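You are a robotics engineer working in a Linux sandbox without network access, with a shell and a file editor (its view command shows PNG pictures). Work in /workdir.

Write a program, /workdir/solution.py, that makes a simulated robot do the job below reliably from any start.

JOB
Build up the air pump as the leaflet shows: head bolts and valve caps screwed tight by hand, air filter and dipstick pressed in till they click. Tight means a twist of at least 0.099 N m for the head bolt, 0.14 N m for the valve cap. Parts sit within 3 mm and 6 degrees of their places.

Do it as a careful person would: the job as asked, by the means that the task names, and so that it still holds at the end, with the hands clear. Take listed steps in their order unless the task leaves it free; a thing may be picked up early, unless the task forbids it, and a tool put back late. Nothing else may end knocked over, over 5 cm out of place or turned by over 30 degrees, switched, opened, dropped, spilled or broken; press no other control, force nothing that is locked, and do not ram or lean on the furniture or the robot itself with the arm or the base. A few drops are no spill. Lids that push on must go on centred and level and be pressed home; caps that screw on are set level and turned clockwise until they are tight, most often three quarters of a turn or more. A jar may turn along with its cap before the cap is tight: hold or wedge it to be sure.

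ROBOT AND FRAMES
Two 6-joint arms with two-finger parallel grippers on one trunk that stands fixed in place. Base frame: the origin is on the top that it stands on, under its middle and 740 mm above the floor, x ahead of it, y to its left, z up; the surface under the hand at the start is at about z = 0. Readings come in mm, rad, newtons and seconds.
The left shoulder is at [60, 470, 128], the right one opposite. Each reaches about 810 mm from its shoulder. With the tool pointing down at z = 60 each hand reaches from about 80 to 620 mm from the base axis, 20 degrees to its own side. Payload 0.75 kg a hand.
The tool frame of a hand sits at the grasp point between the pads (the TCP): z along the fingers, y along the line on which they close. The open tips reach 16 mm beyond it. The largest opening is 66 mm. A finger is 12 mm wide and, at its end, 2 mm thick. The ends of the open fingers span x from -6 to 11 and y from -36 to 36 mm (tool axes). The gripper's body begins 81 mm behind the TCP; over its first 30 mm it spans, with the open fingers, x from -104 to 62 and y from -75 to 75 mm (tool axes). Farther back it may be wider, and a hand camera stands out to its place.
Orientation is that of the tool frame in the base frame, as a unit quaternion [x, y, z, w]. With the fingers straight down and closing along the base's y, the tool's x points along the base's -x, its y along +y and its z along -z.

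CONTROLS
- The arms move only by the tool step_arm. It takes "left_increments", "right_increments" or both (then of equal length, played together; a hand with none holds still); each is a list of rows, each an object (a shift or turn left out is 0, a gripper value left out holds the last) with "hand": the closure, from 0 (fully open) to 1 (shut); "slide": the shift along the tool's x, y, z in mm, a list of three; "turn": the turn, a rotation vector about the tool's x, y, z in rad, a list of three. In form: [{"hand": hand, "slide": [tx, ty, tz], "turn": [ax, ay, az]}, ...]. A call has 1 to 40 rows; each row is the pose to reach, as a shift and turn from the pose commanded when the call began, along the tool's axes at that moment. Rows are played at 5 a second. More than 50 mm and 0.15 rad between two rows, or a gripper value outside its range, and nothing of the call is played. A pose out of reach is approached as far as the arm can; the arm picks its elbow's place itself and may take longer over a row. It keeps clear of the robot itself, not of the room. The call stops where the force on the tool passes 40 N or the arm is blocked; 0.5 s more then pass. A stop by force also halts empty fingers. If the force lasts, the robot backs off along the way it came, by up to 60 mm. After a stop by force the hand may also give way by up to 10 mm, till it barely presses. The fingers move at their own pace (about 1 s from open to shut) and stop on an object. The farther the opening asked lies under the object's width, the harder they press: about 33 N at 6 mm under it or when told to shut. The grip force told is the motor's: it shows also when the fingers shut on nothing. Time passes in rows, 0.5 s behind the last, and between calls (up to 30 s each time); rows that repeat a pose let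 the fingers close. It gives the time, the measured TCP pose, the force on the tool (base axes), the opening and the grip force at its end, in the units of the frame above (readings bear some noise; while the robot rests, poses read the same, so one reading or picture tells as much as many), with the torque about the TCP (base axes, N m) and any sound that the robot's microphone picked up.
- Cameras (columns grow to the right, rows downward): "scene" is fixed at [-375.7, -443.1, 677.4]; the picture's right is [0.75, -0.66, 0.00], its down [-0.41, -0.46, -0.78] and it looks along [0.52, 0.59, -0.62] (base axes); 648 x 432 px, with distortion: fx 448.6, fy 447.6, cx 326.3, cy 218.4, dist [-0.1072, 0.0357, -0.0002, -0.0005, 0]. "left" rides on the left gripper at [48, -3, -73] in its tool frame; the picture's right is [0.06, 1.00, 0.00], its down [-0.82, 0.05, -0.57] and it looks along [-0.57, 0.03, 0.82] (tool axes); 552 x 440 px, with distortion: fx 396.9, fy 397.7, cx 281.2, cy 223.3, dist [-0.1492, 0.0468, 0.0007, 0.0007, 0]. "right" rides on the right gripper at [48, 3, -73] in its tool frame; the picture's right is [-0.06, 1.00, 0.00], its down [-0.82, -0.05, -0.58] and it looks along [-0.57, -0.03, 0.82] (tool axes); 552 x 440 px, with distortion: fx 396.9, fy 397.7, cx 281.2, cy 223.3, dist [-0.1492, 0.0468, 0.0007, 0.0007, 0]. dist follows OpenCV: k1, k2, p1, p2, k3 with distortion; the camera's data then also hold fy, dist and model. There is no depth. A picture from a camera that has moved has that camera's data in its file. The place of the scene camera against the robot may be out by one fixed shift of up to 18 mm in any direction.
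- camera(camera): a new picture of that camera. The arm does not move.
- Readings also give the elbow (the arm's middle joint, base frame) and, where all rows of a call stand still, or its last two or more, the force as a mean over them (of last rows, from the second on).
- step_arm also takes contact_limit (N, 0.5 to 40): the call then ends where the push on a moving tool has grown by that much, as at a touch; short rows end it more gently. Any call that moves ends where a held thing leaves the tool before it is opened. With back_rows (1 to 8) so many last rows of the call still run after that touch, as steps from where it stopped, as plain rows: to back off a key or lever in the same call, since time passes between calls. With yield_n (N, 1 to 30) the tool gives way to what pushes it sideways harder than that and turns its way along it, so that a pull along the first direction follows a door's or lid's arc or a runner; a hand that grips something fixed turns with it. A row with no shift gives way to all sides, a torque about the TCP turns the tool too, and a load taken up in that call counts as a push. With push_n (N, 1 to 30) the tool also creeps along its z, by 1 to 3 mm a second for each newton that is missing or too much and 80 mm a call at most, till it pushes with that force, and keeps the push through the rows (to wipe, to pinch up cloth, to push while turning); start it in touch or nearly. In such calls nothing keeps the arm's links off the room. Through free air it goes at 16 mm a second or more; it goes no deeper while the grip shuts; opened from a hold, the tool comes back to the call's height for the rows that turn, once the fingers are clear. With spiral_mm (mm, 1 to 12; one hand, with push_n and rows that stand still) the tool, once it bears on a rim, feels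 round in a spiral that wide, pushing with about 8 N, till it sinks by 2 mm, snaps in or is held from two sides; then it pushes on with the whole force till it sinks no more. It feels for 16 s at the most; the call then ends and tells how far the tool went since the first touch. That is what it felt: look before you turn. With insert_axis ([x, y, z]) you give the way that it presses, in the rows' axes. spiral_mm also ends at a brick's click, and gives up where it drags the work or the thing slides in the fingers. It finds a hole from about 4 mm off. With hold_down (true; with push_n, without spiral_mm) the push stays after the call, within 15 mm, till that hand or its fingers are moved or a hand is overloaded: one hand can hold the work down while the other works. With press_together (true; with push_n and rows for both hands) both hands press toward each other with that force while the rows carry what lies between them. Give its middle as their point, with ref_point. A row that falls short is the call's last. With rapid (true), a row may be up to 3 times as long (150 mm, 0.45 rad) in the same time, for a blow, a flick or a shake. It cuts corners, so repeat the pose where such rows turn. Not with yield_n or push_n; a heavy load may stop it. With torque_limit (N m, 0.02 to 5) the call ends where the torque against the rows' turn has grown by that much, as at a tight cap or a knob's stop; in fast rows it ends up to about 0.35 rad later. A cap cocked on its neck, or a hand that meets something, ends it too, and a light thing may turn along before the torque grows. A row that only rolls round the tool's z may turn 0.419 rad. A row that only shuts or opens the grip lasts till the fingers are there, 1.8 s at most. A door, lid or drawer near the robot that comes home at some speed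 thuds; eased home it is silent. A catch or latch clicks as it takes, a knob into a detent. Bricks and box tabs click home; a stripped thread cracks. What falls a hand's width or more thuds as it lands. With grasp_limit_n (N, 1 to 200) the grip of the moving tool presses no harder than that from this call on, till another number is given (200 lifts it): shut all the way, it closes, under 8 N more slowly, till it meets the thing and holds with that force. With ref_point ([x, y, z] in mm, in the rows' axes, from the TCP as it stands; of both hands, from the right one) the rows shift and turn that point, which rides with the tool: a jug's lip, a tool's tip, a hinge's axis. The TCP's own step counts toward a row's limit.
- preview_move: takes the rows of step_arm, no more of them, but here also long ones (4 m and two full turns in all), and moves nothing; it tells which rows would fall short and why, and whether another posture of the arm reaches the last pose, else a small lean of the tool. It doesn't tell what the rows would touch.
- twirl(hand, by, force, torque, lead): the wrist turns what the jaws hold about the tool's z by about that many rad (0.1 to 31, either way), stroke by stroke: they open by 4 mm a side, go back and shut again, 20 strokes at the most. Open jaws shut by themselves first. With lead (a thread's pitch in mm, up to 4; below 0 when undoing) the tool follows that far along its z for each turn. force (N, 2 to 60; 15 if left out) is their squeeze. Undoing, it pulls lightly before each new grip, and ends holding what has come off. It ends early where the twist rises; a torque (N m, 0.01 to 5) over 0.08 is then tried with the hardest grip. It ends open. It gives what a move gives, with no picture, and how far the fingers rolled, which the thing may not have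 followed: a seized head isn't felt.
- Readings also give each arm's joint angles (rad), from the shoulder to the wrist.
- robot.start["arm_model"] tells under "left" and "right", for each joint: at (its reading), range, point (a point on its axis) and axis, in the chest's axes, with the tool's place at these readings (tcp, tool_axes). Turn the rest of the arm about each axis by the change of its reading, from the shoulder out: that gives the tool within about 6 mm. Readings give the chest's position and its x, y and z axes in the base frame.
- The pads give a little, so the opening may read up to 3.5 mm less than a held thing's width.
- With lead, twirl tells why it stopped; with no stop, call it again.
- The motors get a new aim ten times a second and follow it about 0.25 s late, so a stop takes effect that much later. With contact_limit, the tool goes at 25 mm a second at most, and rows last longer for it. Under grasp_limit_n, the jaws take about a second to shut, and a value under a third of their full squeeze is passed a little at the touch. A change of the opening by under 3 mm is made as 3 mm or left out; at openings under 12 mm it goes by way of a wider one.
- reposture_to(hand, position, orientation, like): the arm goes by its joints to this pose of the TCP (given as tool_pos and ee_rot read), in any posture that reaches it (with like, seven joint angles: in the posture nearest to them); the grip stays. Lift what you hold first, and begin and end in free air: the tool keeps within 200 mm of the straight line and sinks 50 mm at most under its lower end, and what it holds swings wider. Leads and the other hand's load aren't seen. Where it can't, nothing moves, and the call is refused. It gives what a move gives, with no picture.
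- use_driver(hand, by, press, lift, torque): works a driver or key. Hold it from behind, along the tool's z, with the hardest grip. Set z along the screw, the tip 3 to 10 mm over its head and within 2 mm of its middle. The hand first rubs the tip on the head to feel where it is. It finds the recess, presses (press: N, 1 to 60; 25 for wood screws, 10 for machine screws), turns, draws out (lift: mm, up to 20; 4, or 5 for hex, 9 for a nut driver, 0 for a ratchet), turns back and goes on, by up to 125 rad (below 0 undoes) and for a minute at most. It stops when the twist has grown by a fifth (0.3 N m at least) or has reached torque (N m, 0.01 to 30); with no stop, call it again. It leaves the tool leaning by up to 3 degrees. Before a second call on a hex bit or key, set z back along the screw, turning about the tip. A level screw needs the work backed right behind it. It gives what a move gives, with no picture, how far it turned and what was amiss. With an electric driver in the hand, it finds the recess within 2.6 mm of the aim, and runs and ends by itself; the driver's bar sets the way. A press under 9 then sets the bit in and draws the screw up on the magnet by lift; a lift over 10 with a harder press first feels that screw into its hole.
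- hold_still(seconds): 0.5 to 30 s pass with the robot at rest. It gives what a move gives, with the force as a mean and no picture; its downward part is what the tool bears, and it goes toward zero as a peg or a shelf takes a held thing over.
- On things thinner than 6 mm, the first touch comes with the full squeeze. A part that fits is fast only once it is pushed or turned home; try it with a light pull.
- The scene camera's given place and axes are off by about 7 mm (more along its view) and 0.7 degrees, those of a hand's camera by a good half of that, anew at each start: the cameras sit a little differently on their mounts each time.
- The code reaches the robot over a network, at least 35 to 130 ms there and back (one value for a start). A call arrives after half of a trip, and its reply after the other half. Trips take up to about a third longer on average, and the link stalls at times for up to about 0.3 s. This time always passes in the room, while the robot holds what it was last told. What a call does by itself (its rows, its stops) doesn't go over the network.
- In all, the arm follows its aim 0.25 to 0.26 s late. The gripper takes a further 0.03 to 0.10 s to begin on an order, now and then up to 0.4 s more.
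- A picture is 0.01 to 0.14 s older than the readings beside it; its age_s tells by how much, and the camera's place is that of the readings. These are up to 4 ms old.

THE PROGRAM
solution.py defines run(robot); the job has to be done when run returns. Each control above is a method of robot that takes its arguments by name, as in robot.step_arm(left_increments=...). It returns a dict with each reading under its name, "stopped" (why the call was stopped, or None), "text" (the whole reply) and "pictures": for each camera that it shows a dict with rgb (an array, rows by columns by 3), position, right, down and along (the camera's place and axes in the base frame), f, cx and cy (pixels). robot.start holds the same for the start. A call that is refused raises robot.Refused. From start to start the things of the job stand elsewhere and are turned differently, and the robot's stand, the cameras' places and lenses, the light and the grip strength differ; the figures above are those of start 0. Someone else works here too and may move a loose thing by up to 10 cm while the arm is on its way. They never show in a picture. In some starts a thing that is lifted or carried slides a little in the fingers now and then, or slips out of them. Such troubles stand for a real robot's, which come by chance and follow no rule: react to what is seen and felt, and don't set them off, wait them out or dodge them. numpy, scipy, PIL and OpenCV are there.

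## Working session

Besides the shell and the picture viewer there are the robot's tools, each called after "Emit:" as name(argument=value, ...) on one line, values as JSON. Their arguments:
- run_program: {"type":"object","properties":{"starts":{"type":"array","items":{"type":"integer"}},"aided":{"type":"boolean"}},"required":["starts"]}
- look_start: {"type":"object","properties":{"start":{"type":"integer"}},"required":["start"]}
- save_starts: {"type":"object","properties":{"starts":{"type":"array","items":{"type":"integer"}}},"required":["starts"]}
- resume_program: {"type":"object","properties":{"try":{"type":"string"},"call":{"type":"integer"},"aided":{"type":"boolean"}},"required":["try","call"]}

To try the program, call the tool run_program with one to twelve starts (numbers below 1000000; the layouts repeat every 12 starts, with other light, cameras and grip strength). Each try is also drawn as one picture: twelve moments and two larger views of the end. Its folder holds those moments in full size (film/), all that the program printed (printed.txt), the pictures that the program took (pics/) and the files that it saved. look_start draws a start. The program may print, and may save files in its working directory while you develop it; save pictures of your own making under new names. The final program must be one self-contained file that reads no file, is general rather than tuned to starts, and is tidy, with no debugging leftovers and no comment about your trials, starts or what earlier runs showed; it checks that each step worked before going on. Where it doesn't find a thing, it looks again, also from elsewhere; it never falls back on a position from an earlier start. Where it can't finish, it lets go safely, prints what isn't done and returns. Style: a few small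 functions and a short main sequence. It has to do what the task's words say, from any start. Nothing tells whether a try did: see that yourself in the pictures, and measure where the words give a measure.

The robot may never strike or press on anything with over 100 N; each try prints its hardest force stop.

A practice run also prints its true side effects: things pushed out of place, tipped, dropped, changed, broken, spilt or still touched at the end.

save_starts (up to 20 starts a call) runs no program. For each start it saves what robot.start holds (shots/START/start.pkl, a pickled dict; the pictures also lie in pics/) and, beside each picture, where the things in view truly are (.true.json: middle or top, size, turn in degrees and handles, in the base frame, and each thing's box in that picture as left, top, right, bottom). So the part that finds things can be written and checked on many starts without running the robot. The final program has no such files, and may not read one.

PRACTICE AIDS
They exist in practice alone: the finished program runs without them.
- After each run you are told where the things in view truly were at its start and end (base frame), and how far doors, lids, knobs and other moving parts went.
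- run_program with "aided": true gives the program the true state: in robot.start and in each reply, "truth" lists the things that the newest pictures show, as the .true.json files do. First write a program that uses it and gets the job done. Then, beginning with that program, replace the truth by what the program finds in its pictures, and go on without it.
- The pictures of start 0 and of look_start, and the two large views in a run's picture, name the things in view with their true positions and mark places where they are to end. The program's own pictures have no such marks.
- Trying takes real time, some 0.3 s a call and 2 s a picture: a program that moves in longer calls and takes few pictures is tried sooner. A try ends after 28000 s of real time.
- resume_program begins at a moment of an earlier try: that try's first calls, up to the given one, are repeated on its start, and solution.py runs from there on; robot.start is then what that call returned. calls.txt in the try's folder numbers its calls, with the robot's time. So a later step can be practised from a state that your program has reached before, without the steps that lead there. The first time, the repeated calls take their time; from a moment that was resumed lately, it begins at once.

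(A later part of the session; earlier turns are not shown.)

```bash
cd /workdir; cat src/c_arm.py src/d_find.py
```

```text
# -------------------------------------------------------------------- arms

def blend(a, b, t):
    """The pose a share t of the way from a to b."""
    T = a @ twist(t * untwist(inv(a) @ b))
    T[:3, 3] = (1 - t) * a[:3, 3] + t * b[:3, 3]
    return T


def facing(T):
    return heading(T[:3, 1]) - 90


def toward(T, point, length):
    """A level step of that length from the pose toward the point."""
    way = (point - T[:3, 3]) * (1, 1, 0)
    return length * way / norm(way)


class Arm:
    """An arm with its hand camera. It is given true poses, and turns them into the robot's own."""
    WANDER, MARGINS = spread(.4, .15), np.array([.1, .1, .22, .1, .08, .12])

    def __init__(self, bench, side):
        self.bench, self.side, self.sign = bench, side, 1 if side == 'left' else -1
        self.held, self.source, self.snapped = None, None, False
        start, belief = bench.robot.start, bench.belief
        picture = Picture(start['pictures'][side])
        self.base = Frame(belief, sigma=spread((4, 4, 1.5), (.15, .15, 0)))
        self.joints = Joints(belief, self.base, start['arm_model'][side], start[side + '_tool_pos'])
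        self.tool = Frame(belief, self.joints, sigma=self.WANDER)
        self.mount = inv(self.joints.end) @ picture.read_pose
        self.camera = Frame(belief, self.tool, self.mount, spread((3.5, 3.5, 7), .45))
        self.fingers, self.grip = Frame(belief, self.tool), Frame(belief, self.tool)
        self.note(start)
        self.aim = self.sent = self.read
        self.way, self.widest = np.zeros(6), self.opening
        self.view(picture).track(self.fingers)

    def note(self, reply):
        T = shift(*reply[self.side + '_tool_pos'])
        T[:3, :3] = Rotation.from_quat(reply[self.side + '_ee_rot']).as_matrix()
        self.opening = reply[self.side + '_opening']
        self.snapped |= any(sound in reply.get('text', '').partition('heard')[2] for sound in ('snap', 'click'))
        self.force, self.moment = np.array(reply[self.side + '_ft_force']), np.array(reply[self.side + '_moment'])
        self.follow(T, np.array(reply[self.side + '_joint angles'])[Joints.USED])

    def follow(self, read, near):
        q = self.joints.inverse(read, near)
        q = near if q is None else q
        keep = np.exp(-norm(q - self.joints.read) / .5)
        self.read, self.joints.read = read, q
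        self.joints.correct(0)
        self.tool.local = twist(keep * untwist(self.tool.local))
        self.tool.fade(keep, self.WANDER)

    def view(self, picture):
        self.fingers.shape = finger_shape(self.opening)
        return View(picture, self.camera, self.bench.things + [self.fingers])

    def look(self):
        picture = Picture(self.bench.robot.camera(camera=self.side)['pictures'][self.side])
        self.follow(picture.read_pose @ inv(self.mount), self.joints.read)
        return self.view(picture)

    def viewpoint(self, point, yaw, lean, distance):
        """The tool pose from which the point shows just clear of the fingertips."""
        T = hand_pose((0, 0, 0), yaw, lean)
        return shift(*(point - carry(T @ self.mount, distance * np.array([0, -.2, .98])))) @ T

    def rows(self, aims, opening=None):
        hand = {} if opening is None else {'hand': float(np.clip(1 - opening / self.widest, 0, 1))}
        steps = [untwist(inv(self.sent) @ T) for T in aims]
        for last, step in zip(steps, steps[1:]):
            if norm(step[3:] - last[3:]) > np.pi:
                step[3:] *= 1 - 2 * np.pi / norm(step[3:])
        return {self.side + '_increments': [dict(slide=d[:3].tolist(), turn=d[3:].tolist(), **hand) for d in steps]}

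    def lead(self, aims):
        """The poses to send: shoulder and elbow are led by what their friction holds back."""
        q, poses = self.joints.inverse(self.aim, self.joints.read), []
        for T in aims:
            last, q = q, self.joints.inverse(T, q)
            if q is None:
                raise Trouble(f'the {self.side} arm is at the end of its reach')
            self.way = (self.way + (q - last) / np.radians(.06)).clip(-1, 1)
            friction = np.radians([0, norm((T[:3, 3] - self.joints.points[0])[:2]) / 720, .35, 0, .15, 0])
            poses.append(self.joints.forward(q + self.way * friction)[0])
        return poses

    def play(self, aims, opening=None, **options):
        poses = self.lead(aims)
        reply = self.bench.robot.step_arm(**self.rows(poses, opening), **options)
        self.note(reply)
        done = not reply['stopped'] and 'out of reach' not in reply['text']
        self.aim, self.sent, self.way = (aims[-1], poses[-1], self.way) if done else (self.read, self.read, 0 * self.way)
        if self.held and ('left the tool' in reply['text'] or self.opening < 3):
            part, self.held = self.held, None
            self.bench.lose(part, 'has slipped out')
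        return done

    def settle(self):
        """Takes the pose reached as the one aimed at, which cancels sag and drift."""
        self.aim, self.sent = self.read, self.read @ inv(self.aim) @ self.sent

    def relax(self):
        self.play([self.read])

    def open(self, opening, force=200):
        self.play([self.aim] * 2, opening, grasp_limit_n=force)

    def nudge(self, move, about=np.zeros(3), pace=1., **options):
        """Shifts the aim by move[:3] and turns it by move[3:] about a point, both in base axes."""
        pivot, move = shift(*(about + self.aim[:3, 3] - self.tool.pose[:3, 3])), np.pad(move, (0, 6 - len(move)))
        count = int(min(max(norm(move[:3]) / pace, norm(move[3:]) / .05), 39)) + 1
        return self.play([pivot @ twist(move * (k + 1) / count) @ inv(pivot) @ self.aim for k in range(count)], **options)

    def roll(self, degrees, pace=23., **options):
        count = int(abs(degrees) / pace) + 1
        return self.play([self.aim @ turn(z=degrees * (k + 1) / count) for k in range(count)], **options)

    def swing(self, T):
        """Where the arm points for T, and how far from there the hand is turned."""
        ahead = heading(T[:3, 3] * (1, 1, 0) - self.joints.points[0])
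        return np.array([ahead, (facing(T) - ahead + 180) % 360 - 180])

    def between(self, a, b):
        """Poses that lead gently from a to b."""
        yaws = self.swing(a).sum(), self.swing(b).sum()
        flat = [shift(*T[:3, 3]) @ turn(z=-yaw) @ shift(*-T[:3, 3]) @ T for T, yaw in zip((a, b), yaws)]
        spin = abs(yaws[1] - yaws[0]) + np.degrees(norm(untwist(inv(flat[0]) @ flat[1])[3:]))
        count = int(max(norm(b[:3, 3] - a[:3, 3]) / 22, spin / 4.5)) + 2
        poses = []
        for t in (1 - np.cos(np.linspace(0, np.pi, count + 1)[1:])) / 2:
            T = blend(*flat, t)
            T[:3, :3] = turn(z=yaws[0] + t * (yaws[1] - yaws[0]))[:3, :3] @ T[:3, :3]
            poses.append(T)
        return poses

    def angles(self, T):
        """The joint readings that put the tool truly at T, or None if it is out of reach."""
        joints = self.joints
        waist, roll = joints.rest[::5] + joints.axes[::5, 2] * np.radians(self.swing(T) - self.swing(joints.end))
        q = joints.inverse(inv(self.base.pose) @ T, np.array([waist, .3, 1.2, 0, 1.6, roll]))
        if q is None or (np.abs(q - joints.offsets - joints.limits.mean(1)) > np.ptp(joints.limits, axis=1) / 2 - self.MARGINS).any():
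            return None
        return q - joints.offsets

    def aims(self, poses):
        """What to command for these true poses, or None if one is out of reach."""
        angles = [self.angles(T) for T in poses]
        if any(q is None for q in angles):
            return None
        return [self.joints.forward(q)[0] for q in angles]

    def allows(self, poses):
        aims = self.aims(poses)
        if aims is None:
            return False
        return 'every row' in self.bench.robot.preview_move(**self.rows(aims[::-(len(aims) // 30 + 1)][::-1]))['text']

    def room(self, T, opening, without=(), enough=15.):
        """How much room the hand and its load have at T, from the things and from the top."""
        hand = gripper_shape(round(opening))
        heights = carry(T, hand.cloud)[:, 2]
        room = min(enough, heights[hand.cloud[:, 2] < -15].min(), 8 * (heights.min() + 1))
        room = self.bench.room(hand, T, (self.held, *without), room)
        if self.held:
            room = self.bench.room(self.held.shape, T @ inv(self.tool.pose) @ self.held.pose, (self.held, *without), room)
        return room

    def ways(self, start, goal):
        """Stops between two poses: none, then over the top, also round the shoulder or clear of the trunk."""
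        yield []
        for clear, height, detour in itertools.product((0, 80), (110, 160, 210, 260, 300), (0, .5)):
            a, b = (shift(*toward(T, np.array([-70, 0, 0]), -clear * (norm(T[:2, 3]) < 200))) @
                    shift(z=max(height - T[2, 3], 0)) @ T for T in (start, goal))
            line = self.between(a, b)
            half = line[len(line) // 2]
            yield [a, shift(detour * (150 - half[0, 3])) @ half, b] if detour else [a, b]

    def route(self, goal, opening):
        """The poses of the first way to the goal that keeps clear, or else of the best one."""
        start, opening, best = self.tool.pose, max(opening, self.opening), (-8, None)
        ends = [(self.room(T, opening), T[:3, 3]) for T in (start, goal)]
        for way in self.ways(start, goal):
            stops = [start, *way, goal]
            poses = [T for a, b in zip(stops, stops[1:]) if not np.allclose(a, b) for T in self.between(a, b)] or [goal]
            slack = min(self.room(T, opening) - min(13, *(room - 2 + norm(T[:3, 3] - end) / 8 for room, end in ends))
                        for T in poses[1::2] + [goal])
            if slack > best[0] and self.allows(poses):
                best = slack, poses
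                if slack >= 0:
                    break
        if best[1] is None:
            raise Trouble(f'the {self.side} hand finds no clear way')
        return best[1]

    def travel(self, goal, opening=None):
        self.settle()
        aims = self.aims(self.route(goal, opening or 0))
        for first in range(0, len(aims), 22):
            if not self.play(aims[first:first + 22], opening):
                raise Trouble(f'the {self.side} hand was stopped on its way')

    def reaches(self, T):
        """Whether the robot would go to T from above, and a little nearer to its shoulder and trunk as well."""
        way = self.between(self.tool.pose, shift(z=max(190 - T[2, 3], 0)) @ T)[::-5][::-1]
        return self.allows(way + [shift(*toward(T, place, 7)) @ T for place in (self.joints.points[0], np.zeros(3))] + [T])

    def align(self, frame, goal, within=.8):
        """Brings a frame on the tool to a goal close by, in free air."""
        self.settle()
        for _ in range(6):
            move = np.r_[(goal - frame.pose)[:3, 3], untwist(goal @ inv(frame.pose))[3:]]
            if norm(move[:3]) < within and norm(move[3:]) < within / 65:
                break
            self.nudge(.7 * move, frame.pose[:3, 3], pace=3)
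            if norm(self.force) > 15:
                return self.relax()

    def feed(self, frame, goal, axis=-UP, step=3., push=7., longest=10., force=20.):
        """Steers a frame on the tool along the axis to its goal; gives how far short it was held up."""
        self.settle()
        for _ in range(80):
            now = frame.pose
            miss = goal[:3, 3] - now[:3, 3]
            ahead = miss @ axis
            aside = miss - ahead * axis
            if ahead < .3:
                break
            if (self.aim - self.read)[:3, 3] @ axis > push or -self.force @ axis > force:
                self.relax()
                break
            stride = min(np.clip(ahead / 2.5, step, longest), ahead + .2)
            move = np.r_[.6 * (aside - aside.clip(-.25, .25)) + stride * axis, .4 * untwist(goal @ inv(now))[3:]]
            if not self.nudge(move, now[:3, 3], pace=max(stride, step) / 2.5):
                break
        return ahead

    def back_off(self, distance, axis=UP):
        """Moves along the axis by the distance, or as far as the arm reaches."""
        while distance > 10 and self.angles(shift(*distance * axis) @ self.tool.pose) is None:
            distance -= 5
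        self.nudge(distance * axis, pace=6)


class Bench:
    """All that is known of the robot and of the things on the bench."""

    def __init__(self, robot):
        self.robot, self.belief, self.things = robot, Belief(), []
        self.lost, self.tried = collections.defaultdict(list), []
        self.add('mast', shift())
        self.add('unseen', shift(255))
        self.pump = self.add('crankcase', shift(z=-1000))
        self.arms = [Arm(self, 'right'), Arm(self, 'left')]

    def add(self, name, pose, sigma=np.zeros(6), parent=None):
        self.things.append(Frame(self.belief, parent, pose, sigma, name))
        return self.things[-1]

    def forget(self, part):
        self.things = [thing for thing in self.things if part not in (thing, thing.parent)]

    def lose(self, part, how='is not where it was'):
        self.lost[part.name].append(middle(part))
        self.forget(part)
        raise Trouble(f'the {part.name} {how}')

    def all(self, *names):
        return [thing for thing in self.things if thing.name in names]

    def nearest_first(self, thing):
        return sorted(self.arms, key=lambda arm: -arm.sign * thing.pose[1, 3])

    def room(self, shape, T, without, enough):
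        back = inv(T)
        for thing in self.things:
            if thing not in without:
                enough = shape.gap(thing.shape, back @ thing.pose, enough)
        return enough


# ----------------------------------------------------------------- finding

def spins(T, step=15, span=360):
    """The pose turned about the upright through its origin, step by step."""
    return [shift(*T[:3, 3]) @ turn(z=a) @ shift(*-T[:3, 3]) @ T for a in np.arange(0, span, step) - span // 2 // step * step]


def tilt(T):
    return angle(T[:3, 2], UP)


def on_top(shape, T):
    """The pose moved so that the shape rests on the bench's top, with its middle over the origin."""
    lowest = carry(T, np.vstack([shape.cloud, shape.edges[:, :3]]))[:, 2].min()
    return shift(*-carry(T, shape.middle)[:2], -lowest) @ T


ROUND = range(0, 360, 30)
Kind = collections.namedtuple('Kind', 'count rests holder falls sides width waist reach')
Kind.__doc__ = """How many there are of a part, how it is laid out and in what, and at which tilts it may lie after a fall.
It is then taken from one of the sides, across its width at the height of its waist, with the fingertips reaching past."""
KINDS = {
    'barrel': Kind(1, spins(shift(), 10, 90), None, (17, 36, 60, 90, 130, 168, 180), (0, 90, 180, 270), 58, 25, 14),
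    'head': Kind(1, spins(shift(), 6, 180), None, (180,), (90, 270), 58, 11, 7),
    'piston': Kind(1, [shift()], None, (90, 180), ROUND, 36, 17, 13),
    'air filter': Kind(1, [shift(z=20)], 'rack', (71, 90, 180), ROUND, 43, 48, 7),
    'valve cap': Kind(2, [shift()], None, (90, 180), ROUND, 30, 11, 7),
    'valve spring': Kind(2, [shift()], None, (90,), ROUND, 15, 7.5, 3),
    'head bolt': Kind(4, spins(shift(z=5), 20, 60), 'rack', (88,), ROUND, 14, 90, 2.5),
    'piston pin': Kind(1, spins(shift(z=20.8) @ ALONG_Y, 15, 180), 'cradle', (90,), ROUND, 10, 0, 2),
    'dipstick': Kind(1, [shift(z=4)], 'rack', (90, 180), ROUND, 20, 33, 5),
    'valve': Kind(2, [shift()], None, (90,), ROUND, 15, 7, 3),
}


@functools.lru_cache(None)
def all_rests(name):
    """How a part may lie once it has been lost."""
    kind, shape = KINDS[name], SHAPES[name]
    fallen = [spin @ on_top(shape, turn(y=pitch) @ turn(z=90)) for pitch in kind.falls
              for spin in spins(shift(), 360 if pitch == 180 and kind.sides is ROUND else min(15, 360 // shape.radius))]
    return kind.rests + fallen


def from_above(view, size=640, focus=380):
    """The picture as it would be if the camera looked straight down."""
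    eye = view.camera.pose
    cx, cy = size / 2 - focus * eye[:2, 2] / eye[2, 2] * (-1, 1)
    u, v = np.meshgrid(np.arange(size) - cx, np.arange(size) - cy)
    pixels = view.picture.project(np.c_[u.ravel(), -v.ravel(), np.full(u.size, -focus)] @ eye[:3, :3])
    rgb = cv2.remap(view.picture.rgb, pixels.reshape(size, size, 2).astype(np.float32), None, cv2.INTER_CUBIC)
    return Picture(dict(rgb=rgb, f=focus, cx=cx, cy=cy, position=eye[:3, 3], right=(1, 0, 0), down=(0, -1, 0), along=-UP))


def guesses(plan, shape, rests, count):
    """Poses that a part may have, from the outline of its top in a picture from above."""
    eye, half, scores, depths = plan.read_pose, plan.size[0] // 2, [], []
    for rest in rests:
        T = inv(eye) @ shift(*eye[:2, 3]) @ rest
        edges = carry_edges(T, shape.edges_from(inv(T)[:3, 3]))
        points, pixels, normals = plan.outline(edges[np.abs(edges[:, 5]) < .5])
        top = ~shape.hides(inv(T)[:3, 3], carry(inv(T), points))
        depths.append(np.median(points[top, 2]))
        top &= points[:, 2] < depths[-1] + 8
        some = np.flatnonzero(top)[::top.sum() // 100 + 1]
        scores.append(plan.slide(pixels[some] - plan.centre + half, normals[some], half))
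    best, which = np.max(scores, axis=0), np.argmax(scores, axis=0)
    v, u = np.nonzero((best == cv2.dilate(best, np.ones((15, 15)))) & (best > .3))
    places = (np.c_[u, v] - plan.centre) / plan.focus * (1, -1) * np.array(depths)[which[v, u], None] + eye[:2, 3]
    return [shift(*places[k]) @ rests[which[v[k], u[k]]] for k in np.argsort(-best[v, u])[:count]]


class Snapshot(View):
    """A view kept for later, with its camera taken as exact and with its guesses for the wanted parts."""

    def __init__(self, view, wanted):
        belief, plan, fingers = Belief(), from_above(view), view.things[-1]
        super().__init__(view.picture, Frame(belief, None, view.camera.pose), [])
        self.probe, self.fingers = Frame(belief), Frame(belief, None, fingers.pose)
        self.fingers.shape = fingers.shape
        self.guesses = {name: guesses(plan, SHAPES[name], rests, 30) for name, rests in wanted.items()}

    def suppose(self, name, T, things, sigma=np.zeros(6)):
        """The pixels and normals of the edges that a part at T would show."""
        self.probe.shape, self.things = SHAPES[name], things + [self.fingers]
        self.probe.put(None, T, sigma)
        return self.shown(self.probe, inv(self.camera.pose) @ T)[2:]

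    def likeness(self, name, T, things):
        """A quick, rough match of a guess, and the guess slid to where it matches best."""
        pixels, normals = self.suppose(name, T, things)
        if len(pixels) < 12:
            return 0, T
        score, eye, centre = self.picture.slide(pixels, normals, 25), self.camera.pose, middle(self.probe)
        pixel = self.picture.project(carry(inv(eye), [centre])) + cv2.minMaxLoc(score)[3] - 25
        ray, sight = eye[:3, :3] @ self.picture.rays(pixel)[0], centre - eye[:3, 3]
        return score.max(), shift(*ray * sight[2] / ray[2] - sight) @ T

    def in_sight(self, name, T, things):
        self.suppose(name, T, things)
        return self.shows(self.probe)

    def judge(self, name, T, things, sigma):
        """The match, the fitted pose and the number of edge points of a guess, or None if too much of it is hidden."""
        count = len(self.suppose(name, T, things, sigma)[0])
        match, change, _ = self.fit(self.probe, 1) if self.shows(self.probe) else (0, None, None)
        if not match:
            return None
        T = self.probe.locate(change)[0]
        pixels = self.picture.project(carry(inv(self.camera.pose) @ T, SHAPES[name].cloud))
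        return match * (self.picture.green(pixels) == (name == 'valve spring')), T, count


def is_free(bench, name, T):
    return bench.room(SHAPES[name], T, bench.all('rack', 'cradle', 'unseen'), 0) > -3


def candidates(bench, views, name):
    """The (score, pose) of all that looks like the part in these views, the best first."""
    def judge(view, T):
        return view.judge(name, T, bench.things, level_spread(T, 3, 4))

    def place(T):
        return carry(T, SHAPES[name].middle)

    found = []
    for view in views:
        open_guesses = (T for T in view.guesses[name] if is_free(bench, name, T) and view.in_sight(name, T, bench.things))
        for T in itertools.islice(open_guesses, 5 + KINDS[name].count):
            if name in bench.lost:
                poses = (shift(*place(T)[:2]) @ rest for rest in all_rests(name))
                T = max((view.likeness(name, pose, bench.things) for pose in poses), key=lambda pair: pair[0])[1]
            first = judge(view, T)
            if first and first[0] > .37:
                fits = [first] + list(filter(None, (judge(other, first[1]) for other in views if other is not view)))
                doubt = sum(.1 for old in bench.lost.get(name, ()) if norm(old - place(T)) < 12)
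                found.append(((sum(fit[0] for fit in fits) + .3) / (len(fits) + 1) - doubt, first[1]))
    found.sort(key=lambda pair: -pair[0])
    return [pair for k, pair in enumerate(found) if all(norm(place(pair[1]) - place(T)) > 10 for _, T in found[:k])]
```

```bash
cd /workdir; cat src/e_look.py src/f_handle.py
```

```text
# ----------------------------------------------------------------- looking

def choose(arm, choices, opening, without=(), least=0):
    """Of the choices (cost, tool poses, ...), the cheapest one with room that the arm reaches, or None."""
    def key(T):
        return (T.round(2) + 0).tobytes()

    poses = {key(T): T for choice in choices for T in choice[1]}
    efforts = {k: effort(arm, T) for k, T in poses.items()}
    rooms = {k: arm.room(T, opening, without) for k, T in poses.items() if efforts[k] < np.inf}
    ranking = []
    for choice in choices:
        keys = [key(T) for T in choice[1]]
        room = min(rooms.get(k, -np.inf) for k in keys)
        if room > least:
            ranking.append((choice[0] + 2 * np.mean([efforts[k] for k in keys]) - room, keys, choice))
    reached = {}
    for _, keys, choice in sorted(ranking, key=lambda entry: entry[0]):
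        for k in keys:
            if k not in reached and len(reached) < 60 and all(reached.get(other, True) for other in keys):
                reached[k] = arm.reaches(poses[k])
        if all(reached.get(k) for k in keys):
            return choice
    return None


def effort(arm, T):
    """A small cost for a turned wrist, a leaning hand and a stretched arm."""
    q = arm.angles(T)
    return np.inf if q is None else abs(arm.swing(T)[1]) / 40 + angle(T[:3, 2], -UP) / 8 + 20 * max(.95 - q[2], 0)


def park(*arms):
    for arm in arms:
        rest = hand_pose((230, 400 * arm.sign, 260), -30 * arm.sign)
        if norm((rest - arm.tool.pose)[:3, 3]) > 30:
            arm.travel(rest, arm.widest)


def make_way(arm):
    park(*(other for other in arm.bench.arms if other is not arm))
    return arm


def look_at(arm, point, distance, yaw=None, lean=-10):
    """Looks at a point from as near the given side as the arm can."""
    yaw = arm.swing(shift(*point))[0] if yaw is None else yaw
    choices = [(abs(a) / 6 + abs(b) / 3, [arm.viewpoint(point, yaw + a, lean + b, distance)])
               for a in range(-160, 181, 20) for b in (-15, 0, 15)]
    choice = choose(make_way(arm), choices, arm.widest, least=10)
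    if choice:
        arm.travel(choice[1][0], arm.widest)
    return arm.look()


def as_one(view, bench, without=None):
    """The pump with its barrel and head as one thing, and the view of it."""
    mounted = [part for part in bench.all('barrel', 'head') if part.parent is bench.pump and part is not without]
    bodies = [(np.eye(4), bench.pump.shape)] + [(part.local, part.shape) for part in mounted]
    whole = copy.copy(bench.pump)
    whole.shape = Shape([carry_edges(T, shape.edges) for T, shape in bodies],
                        [carry(T, lump) for T, shape in bodies for lump in shape.lumps])
    return View(view.picture, view.camera, [thing for thing in view.things if thing not in (bench.pump, *mounted)]), whole


def track_pump(view, bench, without=None):
    """Takes the pump into the belief, also if it has slid; tells whether the picture agrees with it."""
    view, whole = as_one(view, bench, without)
    return (view.track(whole, .55) or len(view.shown(whole, inv(view.camera.pose) @ whole.pose)[0]) < 60
            or view.track(whole, .45, jump=(bench.pump, level_spread(whole.pose, 5, 5))))


def track_all(view, bench, strict=False):
    """Takes the pump, its parts and the loose parts that show well into the belief."""
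    if not track_pump(view, bench) and strict:
        raise Trouble('the pump is not where it was')
    for part in bench.all(*KINDS):
        if part.parent is bench.pump and part.name != 'valve':
            view.track(part)
        elif part.parent is None and view.shows(part):
            view.track(part, .5)
    return view


def overviews(arm, turn_no):
    """Views of the arm's half of the bench from above; in each round they are taken from elsewhere."""
    aside, yaw = ((0, 0), (45, 60), (-45, -60))[turn_no % 3]
    for x, y in ((150, 70), (10, 130), (10, 290), (110, 260), (220, 310), (220, 170)):
        yield look_at(arm, np.array([x + aside, (y + abs(aside)) * arm.sign, 0]), 310, (yaw - 90) * arm.sign, -20)


def find_pump(bench):
    """Looks over the bench till the pump shows."""
    pump, least = bench.pump, .45 if any(part.parent for part in bench.all('barrel')) else .58
    for turn_no, arm in itertools.product(range(3), bench.arms):
        for view in overviews(arm, turn_no):
            view, whole = as_one(view, bench)
            fits, last = [], pump.pose
            for guess in guesses(from_above(view), whole.shape, spins(shift(), 6), 3) + [last]:
                for whole.local in spins(guess, 180):
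                    pump.put(None, last, level_spread(whole.local, 20, 5))
                    fits.append((view.fit(whole)[0] if view.shows(whole) else 0, whole.local))
            match, T = max(fits, key=lambda fit: fit[0])
            if match > least:
                pump.put(None, T, level_spread(T, 20, 5))
                return track_pump(view, bench)
    raise Trouble('the crankcase was not found')


def calibrate(arm):
    """Looks at the crankcase from several sides, which shows the errors of the arm."""
    pump = arm.bench.pump
    for yaw, lean, distance in ((0, -20, 230), (-60, -10, 180), (-100, 10, 170), (0, 15, 160),
                                (60, -10, 180), (100, 10, 170), (0, -15, 150)):
        if not look_at(arm, carry(pump.pose, (0, 0, DECK)), distance, arm.swing(pump.pose)[0] + yaw, lean).track(pump):
            find_pump(arm.bench)


def find_leaflet(bench, picture):
    """Once the leaflet is found in the scene's picture, the hands may use the far side of the bench up to it."""
    view = View(picture, Frame(bench.belief, None, picture.read_pose, spread(12, .7)), [])
    leaflet = Frame(bench.belief, None, shift(330, 30), spread((40, 80, 0), (0, 0, 9)), 'leaflet')
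    view.track(bench.pump, .5)
    if view.track(leaflet, .45):
        bench.forget(bench.all('unseen')[0])
        bench.add('leaflet', leaflet.pose @ shift(-15))


def find_parts(bench):
    """Looks over the bench till the place of every part is known; one that was lost may have fallen over."""
    def missing():
        return [name for name, kind in KINDS.items() if len(bench.all(name)) < kind.count]

    for turn_no in range(4):
        wanted = {name: all_rests(name) if name in bench.lost else KINDS[name].rests for name in missing()}
        if not wanted:
            return
        views = [Snapshot(track_all(view, bench), wanted) for arm in bench.arms for view in overviews(arm, turn_no)]
        for name in wanted:
            for score, T in candidates(bench, views, name)[:8]:
                if score > .32 and name in missing() and is_free(bench, name, T):
                    part, kind = bench.add(name, T, level_spread(T, 5, 5)), KINDS[name]
                    if name in bench.lost and not examine(bench, part):
                        bench.forget(part)
                    elif kind.holder and norm(part.pose[2] - kind.rests[0][2]) < 2:
                        bench.add(kind.holder, inv(part.pose) @ shift(*part.pose[:2, 3]), parent=part)
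    if missing():
        raise Trouble('not found: ' + ', '.join(missing()))


def examine(bench, part):
    """Finds out from three sides which way up a part lies; tells whether it is there at all."""
    name, shape, arm = part.name, part.shape, bench.nearest_first(part)[0]
    views = [Snapshot(look_at(arm, middle(part), 140 + shape.radius, arm.swing(part.pose)[0] + yaw, lean), {})
             for yaw, lean in ((0, -25), (100, 5), (-100, 5))]
    others = [thing for thing in bench.things if thing is not part]
    rough = [[view.likeness(name, shift(*middle(part)[:2]) @ T, others) for view in views] for T in all_rests(name)]
    slack, verdicts = spread(2, 4) * (shape.radius > 30), []
    for pairs in sorted(rough, key=lambda pairs: -sum(score for score, _ in pairs))[:12]:
        fits, T = [], max(pairs, key=lambda pair: pair[0])[1]
        for view in views:
            fits += filter(None, [view.judge(name, T, others, np.hypot(level_spread(T, 5, 6), slack))])
            T = fits[0][1] if fits else T
        verdicts.append((sum((match - .35) * count for match, _, count in fits), sum(fit[0] for fit in fits) / max(len(fits), 2), T))
    _, match, T = max(verdicts, key=lambda verdict: verdict[0])
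    part.put(None, T, np.hypot(level_spread(T, 3, 4), slack))
    return match > .45


def look_closely(bench, part):
    """Takes a loose part into the belief from close by; gives the nearer arm."""
    arm = bench.nearest_first(part)[0]
    for lean in (-10, 10):
        view = look_at(arm, middle(part), 190, lean=lean)
        if view.track(part, .45, jump=(part, level_spread(part.pose, 8, 8))):
            track_all(view, bench)
            return arm
    bench.lose(part)


def turn_by_marks(view, part, poses):
    """Gives the part the one of these poses in which its marks show, if there is one."""
    clarity, T = max(((view.clarity(part, T), T) for T in poses), key=lambda pair: pair[0])
    if clarity > .45:
        part.put(None, T, level_spread(T, 1, 3))
    return clarity > .45 and view.track(part)


# ---------------------------------------------------------------- handling

def grips_at(height, depth=0, yaws=range(0, 360, 15), leans=(0, 10, -10, 20, -20, 30)):
    """Grips (cost, tool pose) that put a point of the part's axis on the pads, at a depth beyond the TCP."""
    return [(0, hand_pose((0, 0, height), yaw, lean) @ shift(-3.5, 0, -depth)) for yaw in yaws for lean in leans]


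def take(bench, part, grips, width, base, places, rise, spare=6, force=200, without=()):
    """Picks up a part so that it can come from rise to one of its places on the base; gives the arm and that place."""
    choices = [(cost, [base.pose @ place @ G, shift(*rise) @ base.pose @ place @ G], G, place)
               for cost, G in grips if is_handy(part.pose @ G) for place in places]
    arm, place = pick_up(bench, part, choices, width, spare, force, without)
    if not arm:
        if not any(thing.parent is part for thing in bench.things):
            turn_over(bench, part)
        raise Trouble(f'the {part.name} lay awkwardly')
    return arm, place


def is_handy(T):
    """Whether a tool pose comes from above, with the fingertips more or less side by side."""
    return tilt(T) > 124 and abs(T[2, 1]) < .45


def pick_up(bench, part, choices, width, spare, force, without=()):
    """Picks up a part by the best of the choices (cost, later tool poses, grip, place); gives the arm and the place."""
    def with_grasp(cost, poses, G, place):
        T = part.pose @ G
        cost += 10 * sum(norm(untwist(inv(T) @ other) / spread(20, 25)) < 1 for other in bench.tried)
        return cost, [T, before(T, 55), *poses], G, place

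    holders, choices = [thing for thing in bench.things if thing.parent is part], [with_grasp(*c) for c in choices]
    for arm in bench.nearest_first(part):
        opening = min(width + 2 * spare, arm.widest)
        choice = choose(make_way(arm), choices, opening, [part, *holders, *without])
        if choice:
            bench.tried.append(choice[1][0])
            grasp(arm, part, choice[2], width, opening, force)
            return arm, choice[3]
    return None, None


def before(T, distance):
    """A tool pose on the way to T; the last 25 mm of that way are straight down."""
    return shift(z=25) @ T @ shift(z=25 - distance)


def grasp(arm, part, G, width, opening, force):
    for distance in (55, 25):
        arm.travel(before(part.pose @ G, distance), arm.widest)
        if not arm.look().track(part, jump=(part, level_spread(part.pose, 2, 3))):
            arm.bench.lose(part)
    arm.open(opening)
    short = arm.feed(arm.tool, part.pose @ G, step=2, force=10)
    if short > 4:
        raise Trouble(f'the fingers do not get to the {part.name}')
    for back in (0, 2, 4):
        arm.look().track(part)
        arm.align(arm.tool, shift(z=max(short, 0)) @ part.pose @ G @ shift(back), 1.3)
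        arm.open(0, force)
        if abs(arm.opening + 1.5 - width) < 4:
            break
        arm.open(opening)
    else:
        raise Trouble(f'the fingers missed the {part.name}')
    for holder in [thing for thing in arm.bench.things if thing.parent is part]:
        holder.put(None, holder.pose, np.zeros(6))
    arm.held, arm.source, hold = part, part.pose, inv(arm.tool.pose) @ part.pose
    arm.grip.put(arm.tool, shift(y=-carry(hold, part.shape.middle)[1]), spread((1, .4, .7), (1, 2, 2)))
    part.put(arm.grip, hold, np.zeros(6))
    arm.feed(arm.tool, shift(z=30) @ arm.tool.pose, UP, step=4, push=15)


def check_hold(arm, strict=True):
    """Looks how the part lies in the fingers, and where the pump is."""
    view = arm.look()
    arm.grip.loosen(spread((.5, .05, .5), (.1, 1, .1)))
    if not view.track(arm.held, jump=(arm.grip, spread((3, 0, 3), (1, 6, 1)))):
        raise Trouble(f'the {arm.held.name} has slipped')
    track_all(view, arm.bench, strict)


def insert(arm, base, place, mouth, hover, axis=-UP, aside=0., step=2.):
    """Steers the held part along the axis to its place on the base; it begins to enter at mouth before that."""
    part, arm.snapped = arm.held, False

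    def goal(before):
        return shift(*-before * axis) @ base.pose @ place

    for _ in range(4):
        arm.travel(shift(aside) @ goal(mouth + hover) @ inv(part.pose) @ arm.tool.pose)
        for before in (hover / 2, 3):
            check_hold(arm)
            arm.feed(part, goal(mouth + before), axis)
        check_hold(arm)
        arm.align(part, goal(mouth + 3))
        arm.feed(part, goal(-2), axis, step, longest=step)
        arm.bench.pump.loosen(level_spread(shift(), .2, .1))
        check_hold(arm)
        if (goal(0) - part.pose)[:3, 3] @ axis < 2:
            return
        arm.feed(part, goal(mouth + 10), -axis, push=15)
    raise Trouble(f'the {part.name} does not go in')


def press(arm, base, place):
    """Presses the held part home till it clicks."""
    arm.settle()
    for _ in range(16):
        if arm.snapped or not arm.nudge(np.r_[.6 * (base.pose @ place - arm.held.pose)[:2, 3], -3]):
            break
    arm.relax()
    if not arm.snapped:
        raise Trouble(f'the {arm.held.name} does not click in')


def let_go(arm, base, rest, spare=6, away=UP):
    """Opens the fingers and backs off; the part should come to this rest on the base."""
    part, pump, arm.held = arm.held, arm.bench.pump, None
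    part.put(pump, inv(pump.pose) @ base.pose @ rest, spread(.7, 1.5))
    arm.relax()
    arm.open(arm.opening + 2 * spare)
    arm.back_off(35, away)
    return part


def sits(arm, part, wanted, play=2.5):
    """Whether the part has this pose on the pump, seen from up to three sides; None if it does not show at all."""
    verdict = None
    for yaw in (None, 50, -50):
        view = arm.look() if yaw is None else look_at(arm, middle(part), 150, arm.swing(part.pose)[0] + yaw, 5)
        track_pump(view, arm.bench, part)
        if view.track(part, jump=(part, spread(4, (6, 6, 10)))):
            verdict = norm((part.local - wanted)[:3, 3]) < play and angle(part.local[:3, 2], wanted[:3, 2]) < 4
            if verdict:
                break
    return verdict


def confirm(arm, part, play=2.5):
    """Makes sure that the part has come to rest where it should; if not, it counts as loose again."""
    verdict = sits(arm, part, part.local, play)
    if verdict is None:
        arm.bench.lose(part)
    if not verdict:
        part.put(None, part.pose, spread(1, 2))
        raise Trouble(f'the {part.name} does not sit right')


def screw(bench, part, height, width, torque, seated, push=0, lift=0):
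    """Runs a bolt or cap down stroke by stroke with a light grip, twists it tight and checks its height."""
    arm, stiff, reached = make_way(bench.nearest_first(bench.pump)[0]), part.local[2, 3] < seated + .5, 0

    def over(above, along=0):
        return hand_pose(carry(part.pose, (0, 0, height + above)), arm.swing(part.pose)[0] + 155) @ shift(along)

    arm.travel(over(28), width + 8)
    for _ in range(14):
        track_all(arm.look(), bench, True)
        arm.feed(arm.tool, over(0, -3 * stiff), step=4)
        arm.align(arm.tool, over(0, -3 * stiff), 1.3)
        if stiff:
            reached = tighten(arm, part, torque)
            stiff = reached > .1
        else:
            arm.open(0, 12)
            if push:
                arm.nudge(-push * UP, pace=2)
            stiff = not arm.roll(310, 23 if part.local[2, 3] > seated + 2 else 10, torque_limit=.08)
        gripped = arm.opening > 3
        arm.relax()
        arm.open(width + 8)
        bench.pump.loosen(level_spread(shift(), .5, .5))
        part.local[2, 3] = max(part.local[2, 3] - 1.1, seated)
        part.loosen(spread((.2, .2, 1.2), (.3, .3, 30)))
        if reached > torque or not gripped:
            break
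        if lift:
            arm.back_off(lift)
        arm.roll(arm.swing(arm.tool.pose)[1] - 155)
    arm.back_off(35)
    if reached <= torque or not sits(arm, part, shift(z=seated - part.local[2, 3]) @ part.local):
        raise Trouble(f'the {part.name} is not screwed home')


def tighten(arm, part, torque):
    """Grips hard, bears down so that the pump stays put, and twists in small steps; gives the torque reached."""
    arm.open(0)
    arm.relax()
    arm.nudge(-3 * UP)
    twists, most = [0, 0], 0
    while most <= torque and len(twists) < 46 and arm.opening > 3:
        if not arm.nudge(np.radians([0, 0, 0, 0, 0, -1.5]), part.pose[:3, 3]):
            break
        twists.append(-arm.moment @ arm.read[:3, 2])
        most = max(most, np.mean(twists[-3:]))
    return most


def set_down(arm, place):
    """Puts the held part on the bench."""
    part = arm.held
    arm.travel(shift(z=30) @ place @ inv(part.pose) @ arm.tool.pose)
    check_hold(arm, False)
    arm.align(part, shift(z=15) @ place)
    arm.feed(part, shift(z=-.3) @ place, step=2, push=3, force=10)
    arm.held = None
    part.put(None, place, level_spread(place, 3, 5))
    arm.relax()
    arm.open(arm.opening + 12)
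    arm.back_off(45)


def free_spots(bench, part):
    """Roomy places on either side of the bench, as near the middle of that side as may be."""
    def room(T):
        return bench.room(part.shape, T, [part], 80)

    for sign in (-1, 1):
        spots = [shift(x, y * sign) for x in range(20, 201, 20) for y in range(100, 301, 20)
                 if np.hypot(x, y) > 140 and np.hypot(x - 60, y - 470) > 210]
        spots = sorted((T for T in spots if room(T) > 20), key=lambda T: norm(T - shift(110, 180 * sign)) / 5 - room(T))
        for _ in range(3):
            yield from spots[:1]
            spots = [T for T in spots if norm(T - spots[0]) > 70]


def workable_tilt(part):
    """Parts that come in a holder can be taken as they lie; the others have to stand upright."""
    return 90 if KINDS[part.name].holder else 0


def moves(part, spots, by_ends):
    """The choices for taking a part by its sides or its ends, and setting it down as near to a workable tilt as may be."""
    kind, on_side = KINDS[part.name], 70 if part.name == 'head' else 90
    pitches = (90, -90) if by_ends else (0, on_side, -on_side, 180)
    for yaw, pitch, lean in itertools.product(kind.sides, pitches, (-60, -40, -20, 0, 25, 50, 70)):
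        rest = on_top(part.shape, turn(y=pitch) @ turn(z=-yaw))

        def grip(facing, leaning):
            return hand_pose(carry(rest, (0, 0, kind.waist)), facing, leaning) @ shift(-3.5, 0, kind.reach - 16)

        T = grip(90 * by_ends, lean)
        next_grips = [grip(90 - pitch, -40), grip(90 + pitch, 35)] if abs(pitch) == 90 else []
        if is_handy(part.pose @ inv(rest) @ T) and abs(pitch) >= workable_tilt(part):
            for spot in spots:
                yield abs(pitch), [spot @ pose for pose in (T, shift(z=45) @ T, *next_grips)], inv(rest) @ T, spot @ rest


def turn_over(bench, part):
    """Moves a part to a free spot, and turns it by up to a quarter turn on the way."""
    spots, length = [T for spot in free_spots(bench, part) for T in spins(spot, 30)], np.ptp(part.shape.edges[:, 2])
    for spare, by_ends in itertools.product((6, 3), (False, True)[:1 + (length < 40)]):
        arm, place = pick_up(bench, part, moves(part, spots, by_ends), length if by_ends else KINDS[part.name].width,
                             spare, 200 if part.shape.radius > 30 else 14)
        if arm:
            set_down(arm, place)
            if not examine(bench, part):
                bench.lose(part)
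            return
    raise Trouble(f'no hand has room to take the {part.name}')


def inspect(bench, name):
    """Gives the nearer arm and a loose part of that name, which it first turns over if it has fallen."""
    find_parts(bench)
    part = next(part for part in bench.all(name) if part.parent is None)
    bench.things.append(bench.things.pop(bench.things.index(part)))
    for _ in range(5):
        arm = look_closely(bench, part)
        if tilt(part.pose) < workable_tilt(part) + 9:
            return arm, part
        turn_over(bench, part)
    raise Trouble(f'the {name} does not stay upright')


def clear(*arms):
    """Frees the hands after trouble: what they still hold goes back to where it came from."""
    for arm in arms:
        arm.relax()
        if arm.held:
            arm.feed(arm.tool, shift(z=40) @ arm.tool.pose, UP, step=4, push=15)
            set_down(arm, arm.source)
        elif arm.room(arm.tool.pose, arm.widest) < 15:
            arm.back_off(45)
```

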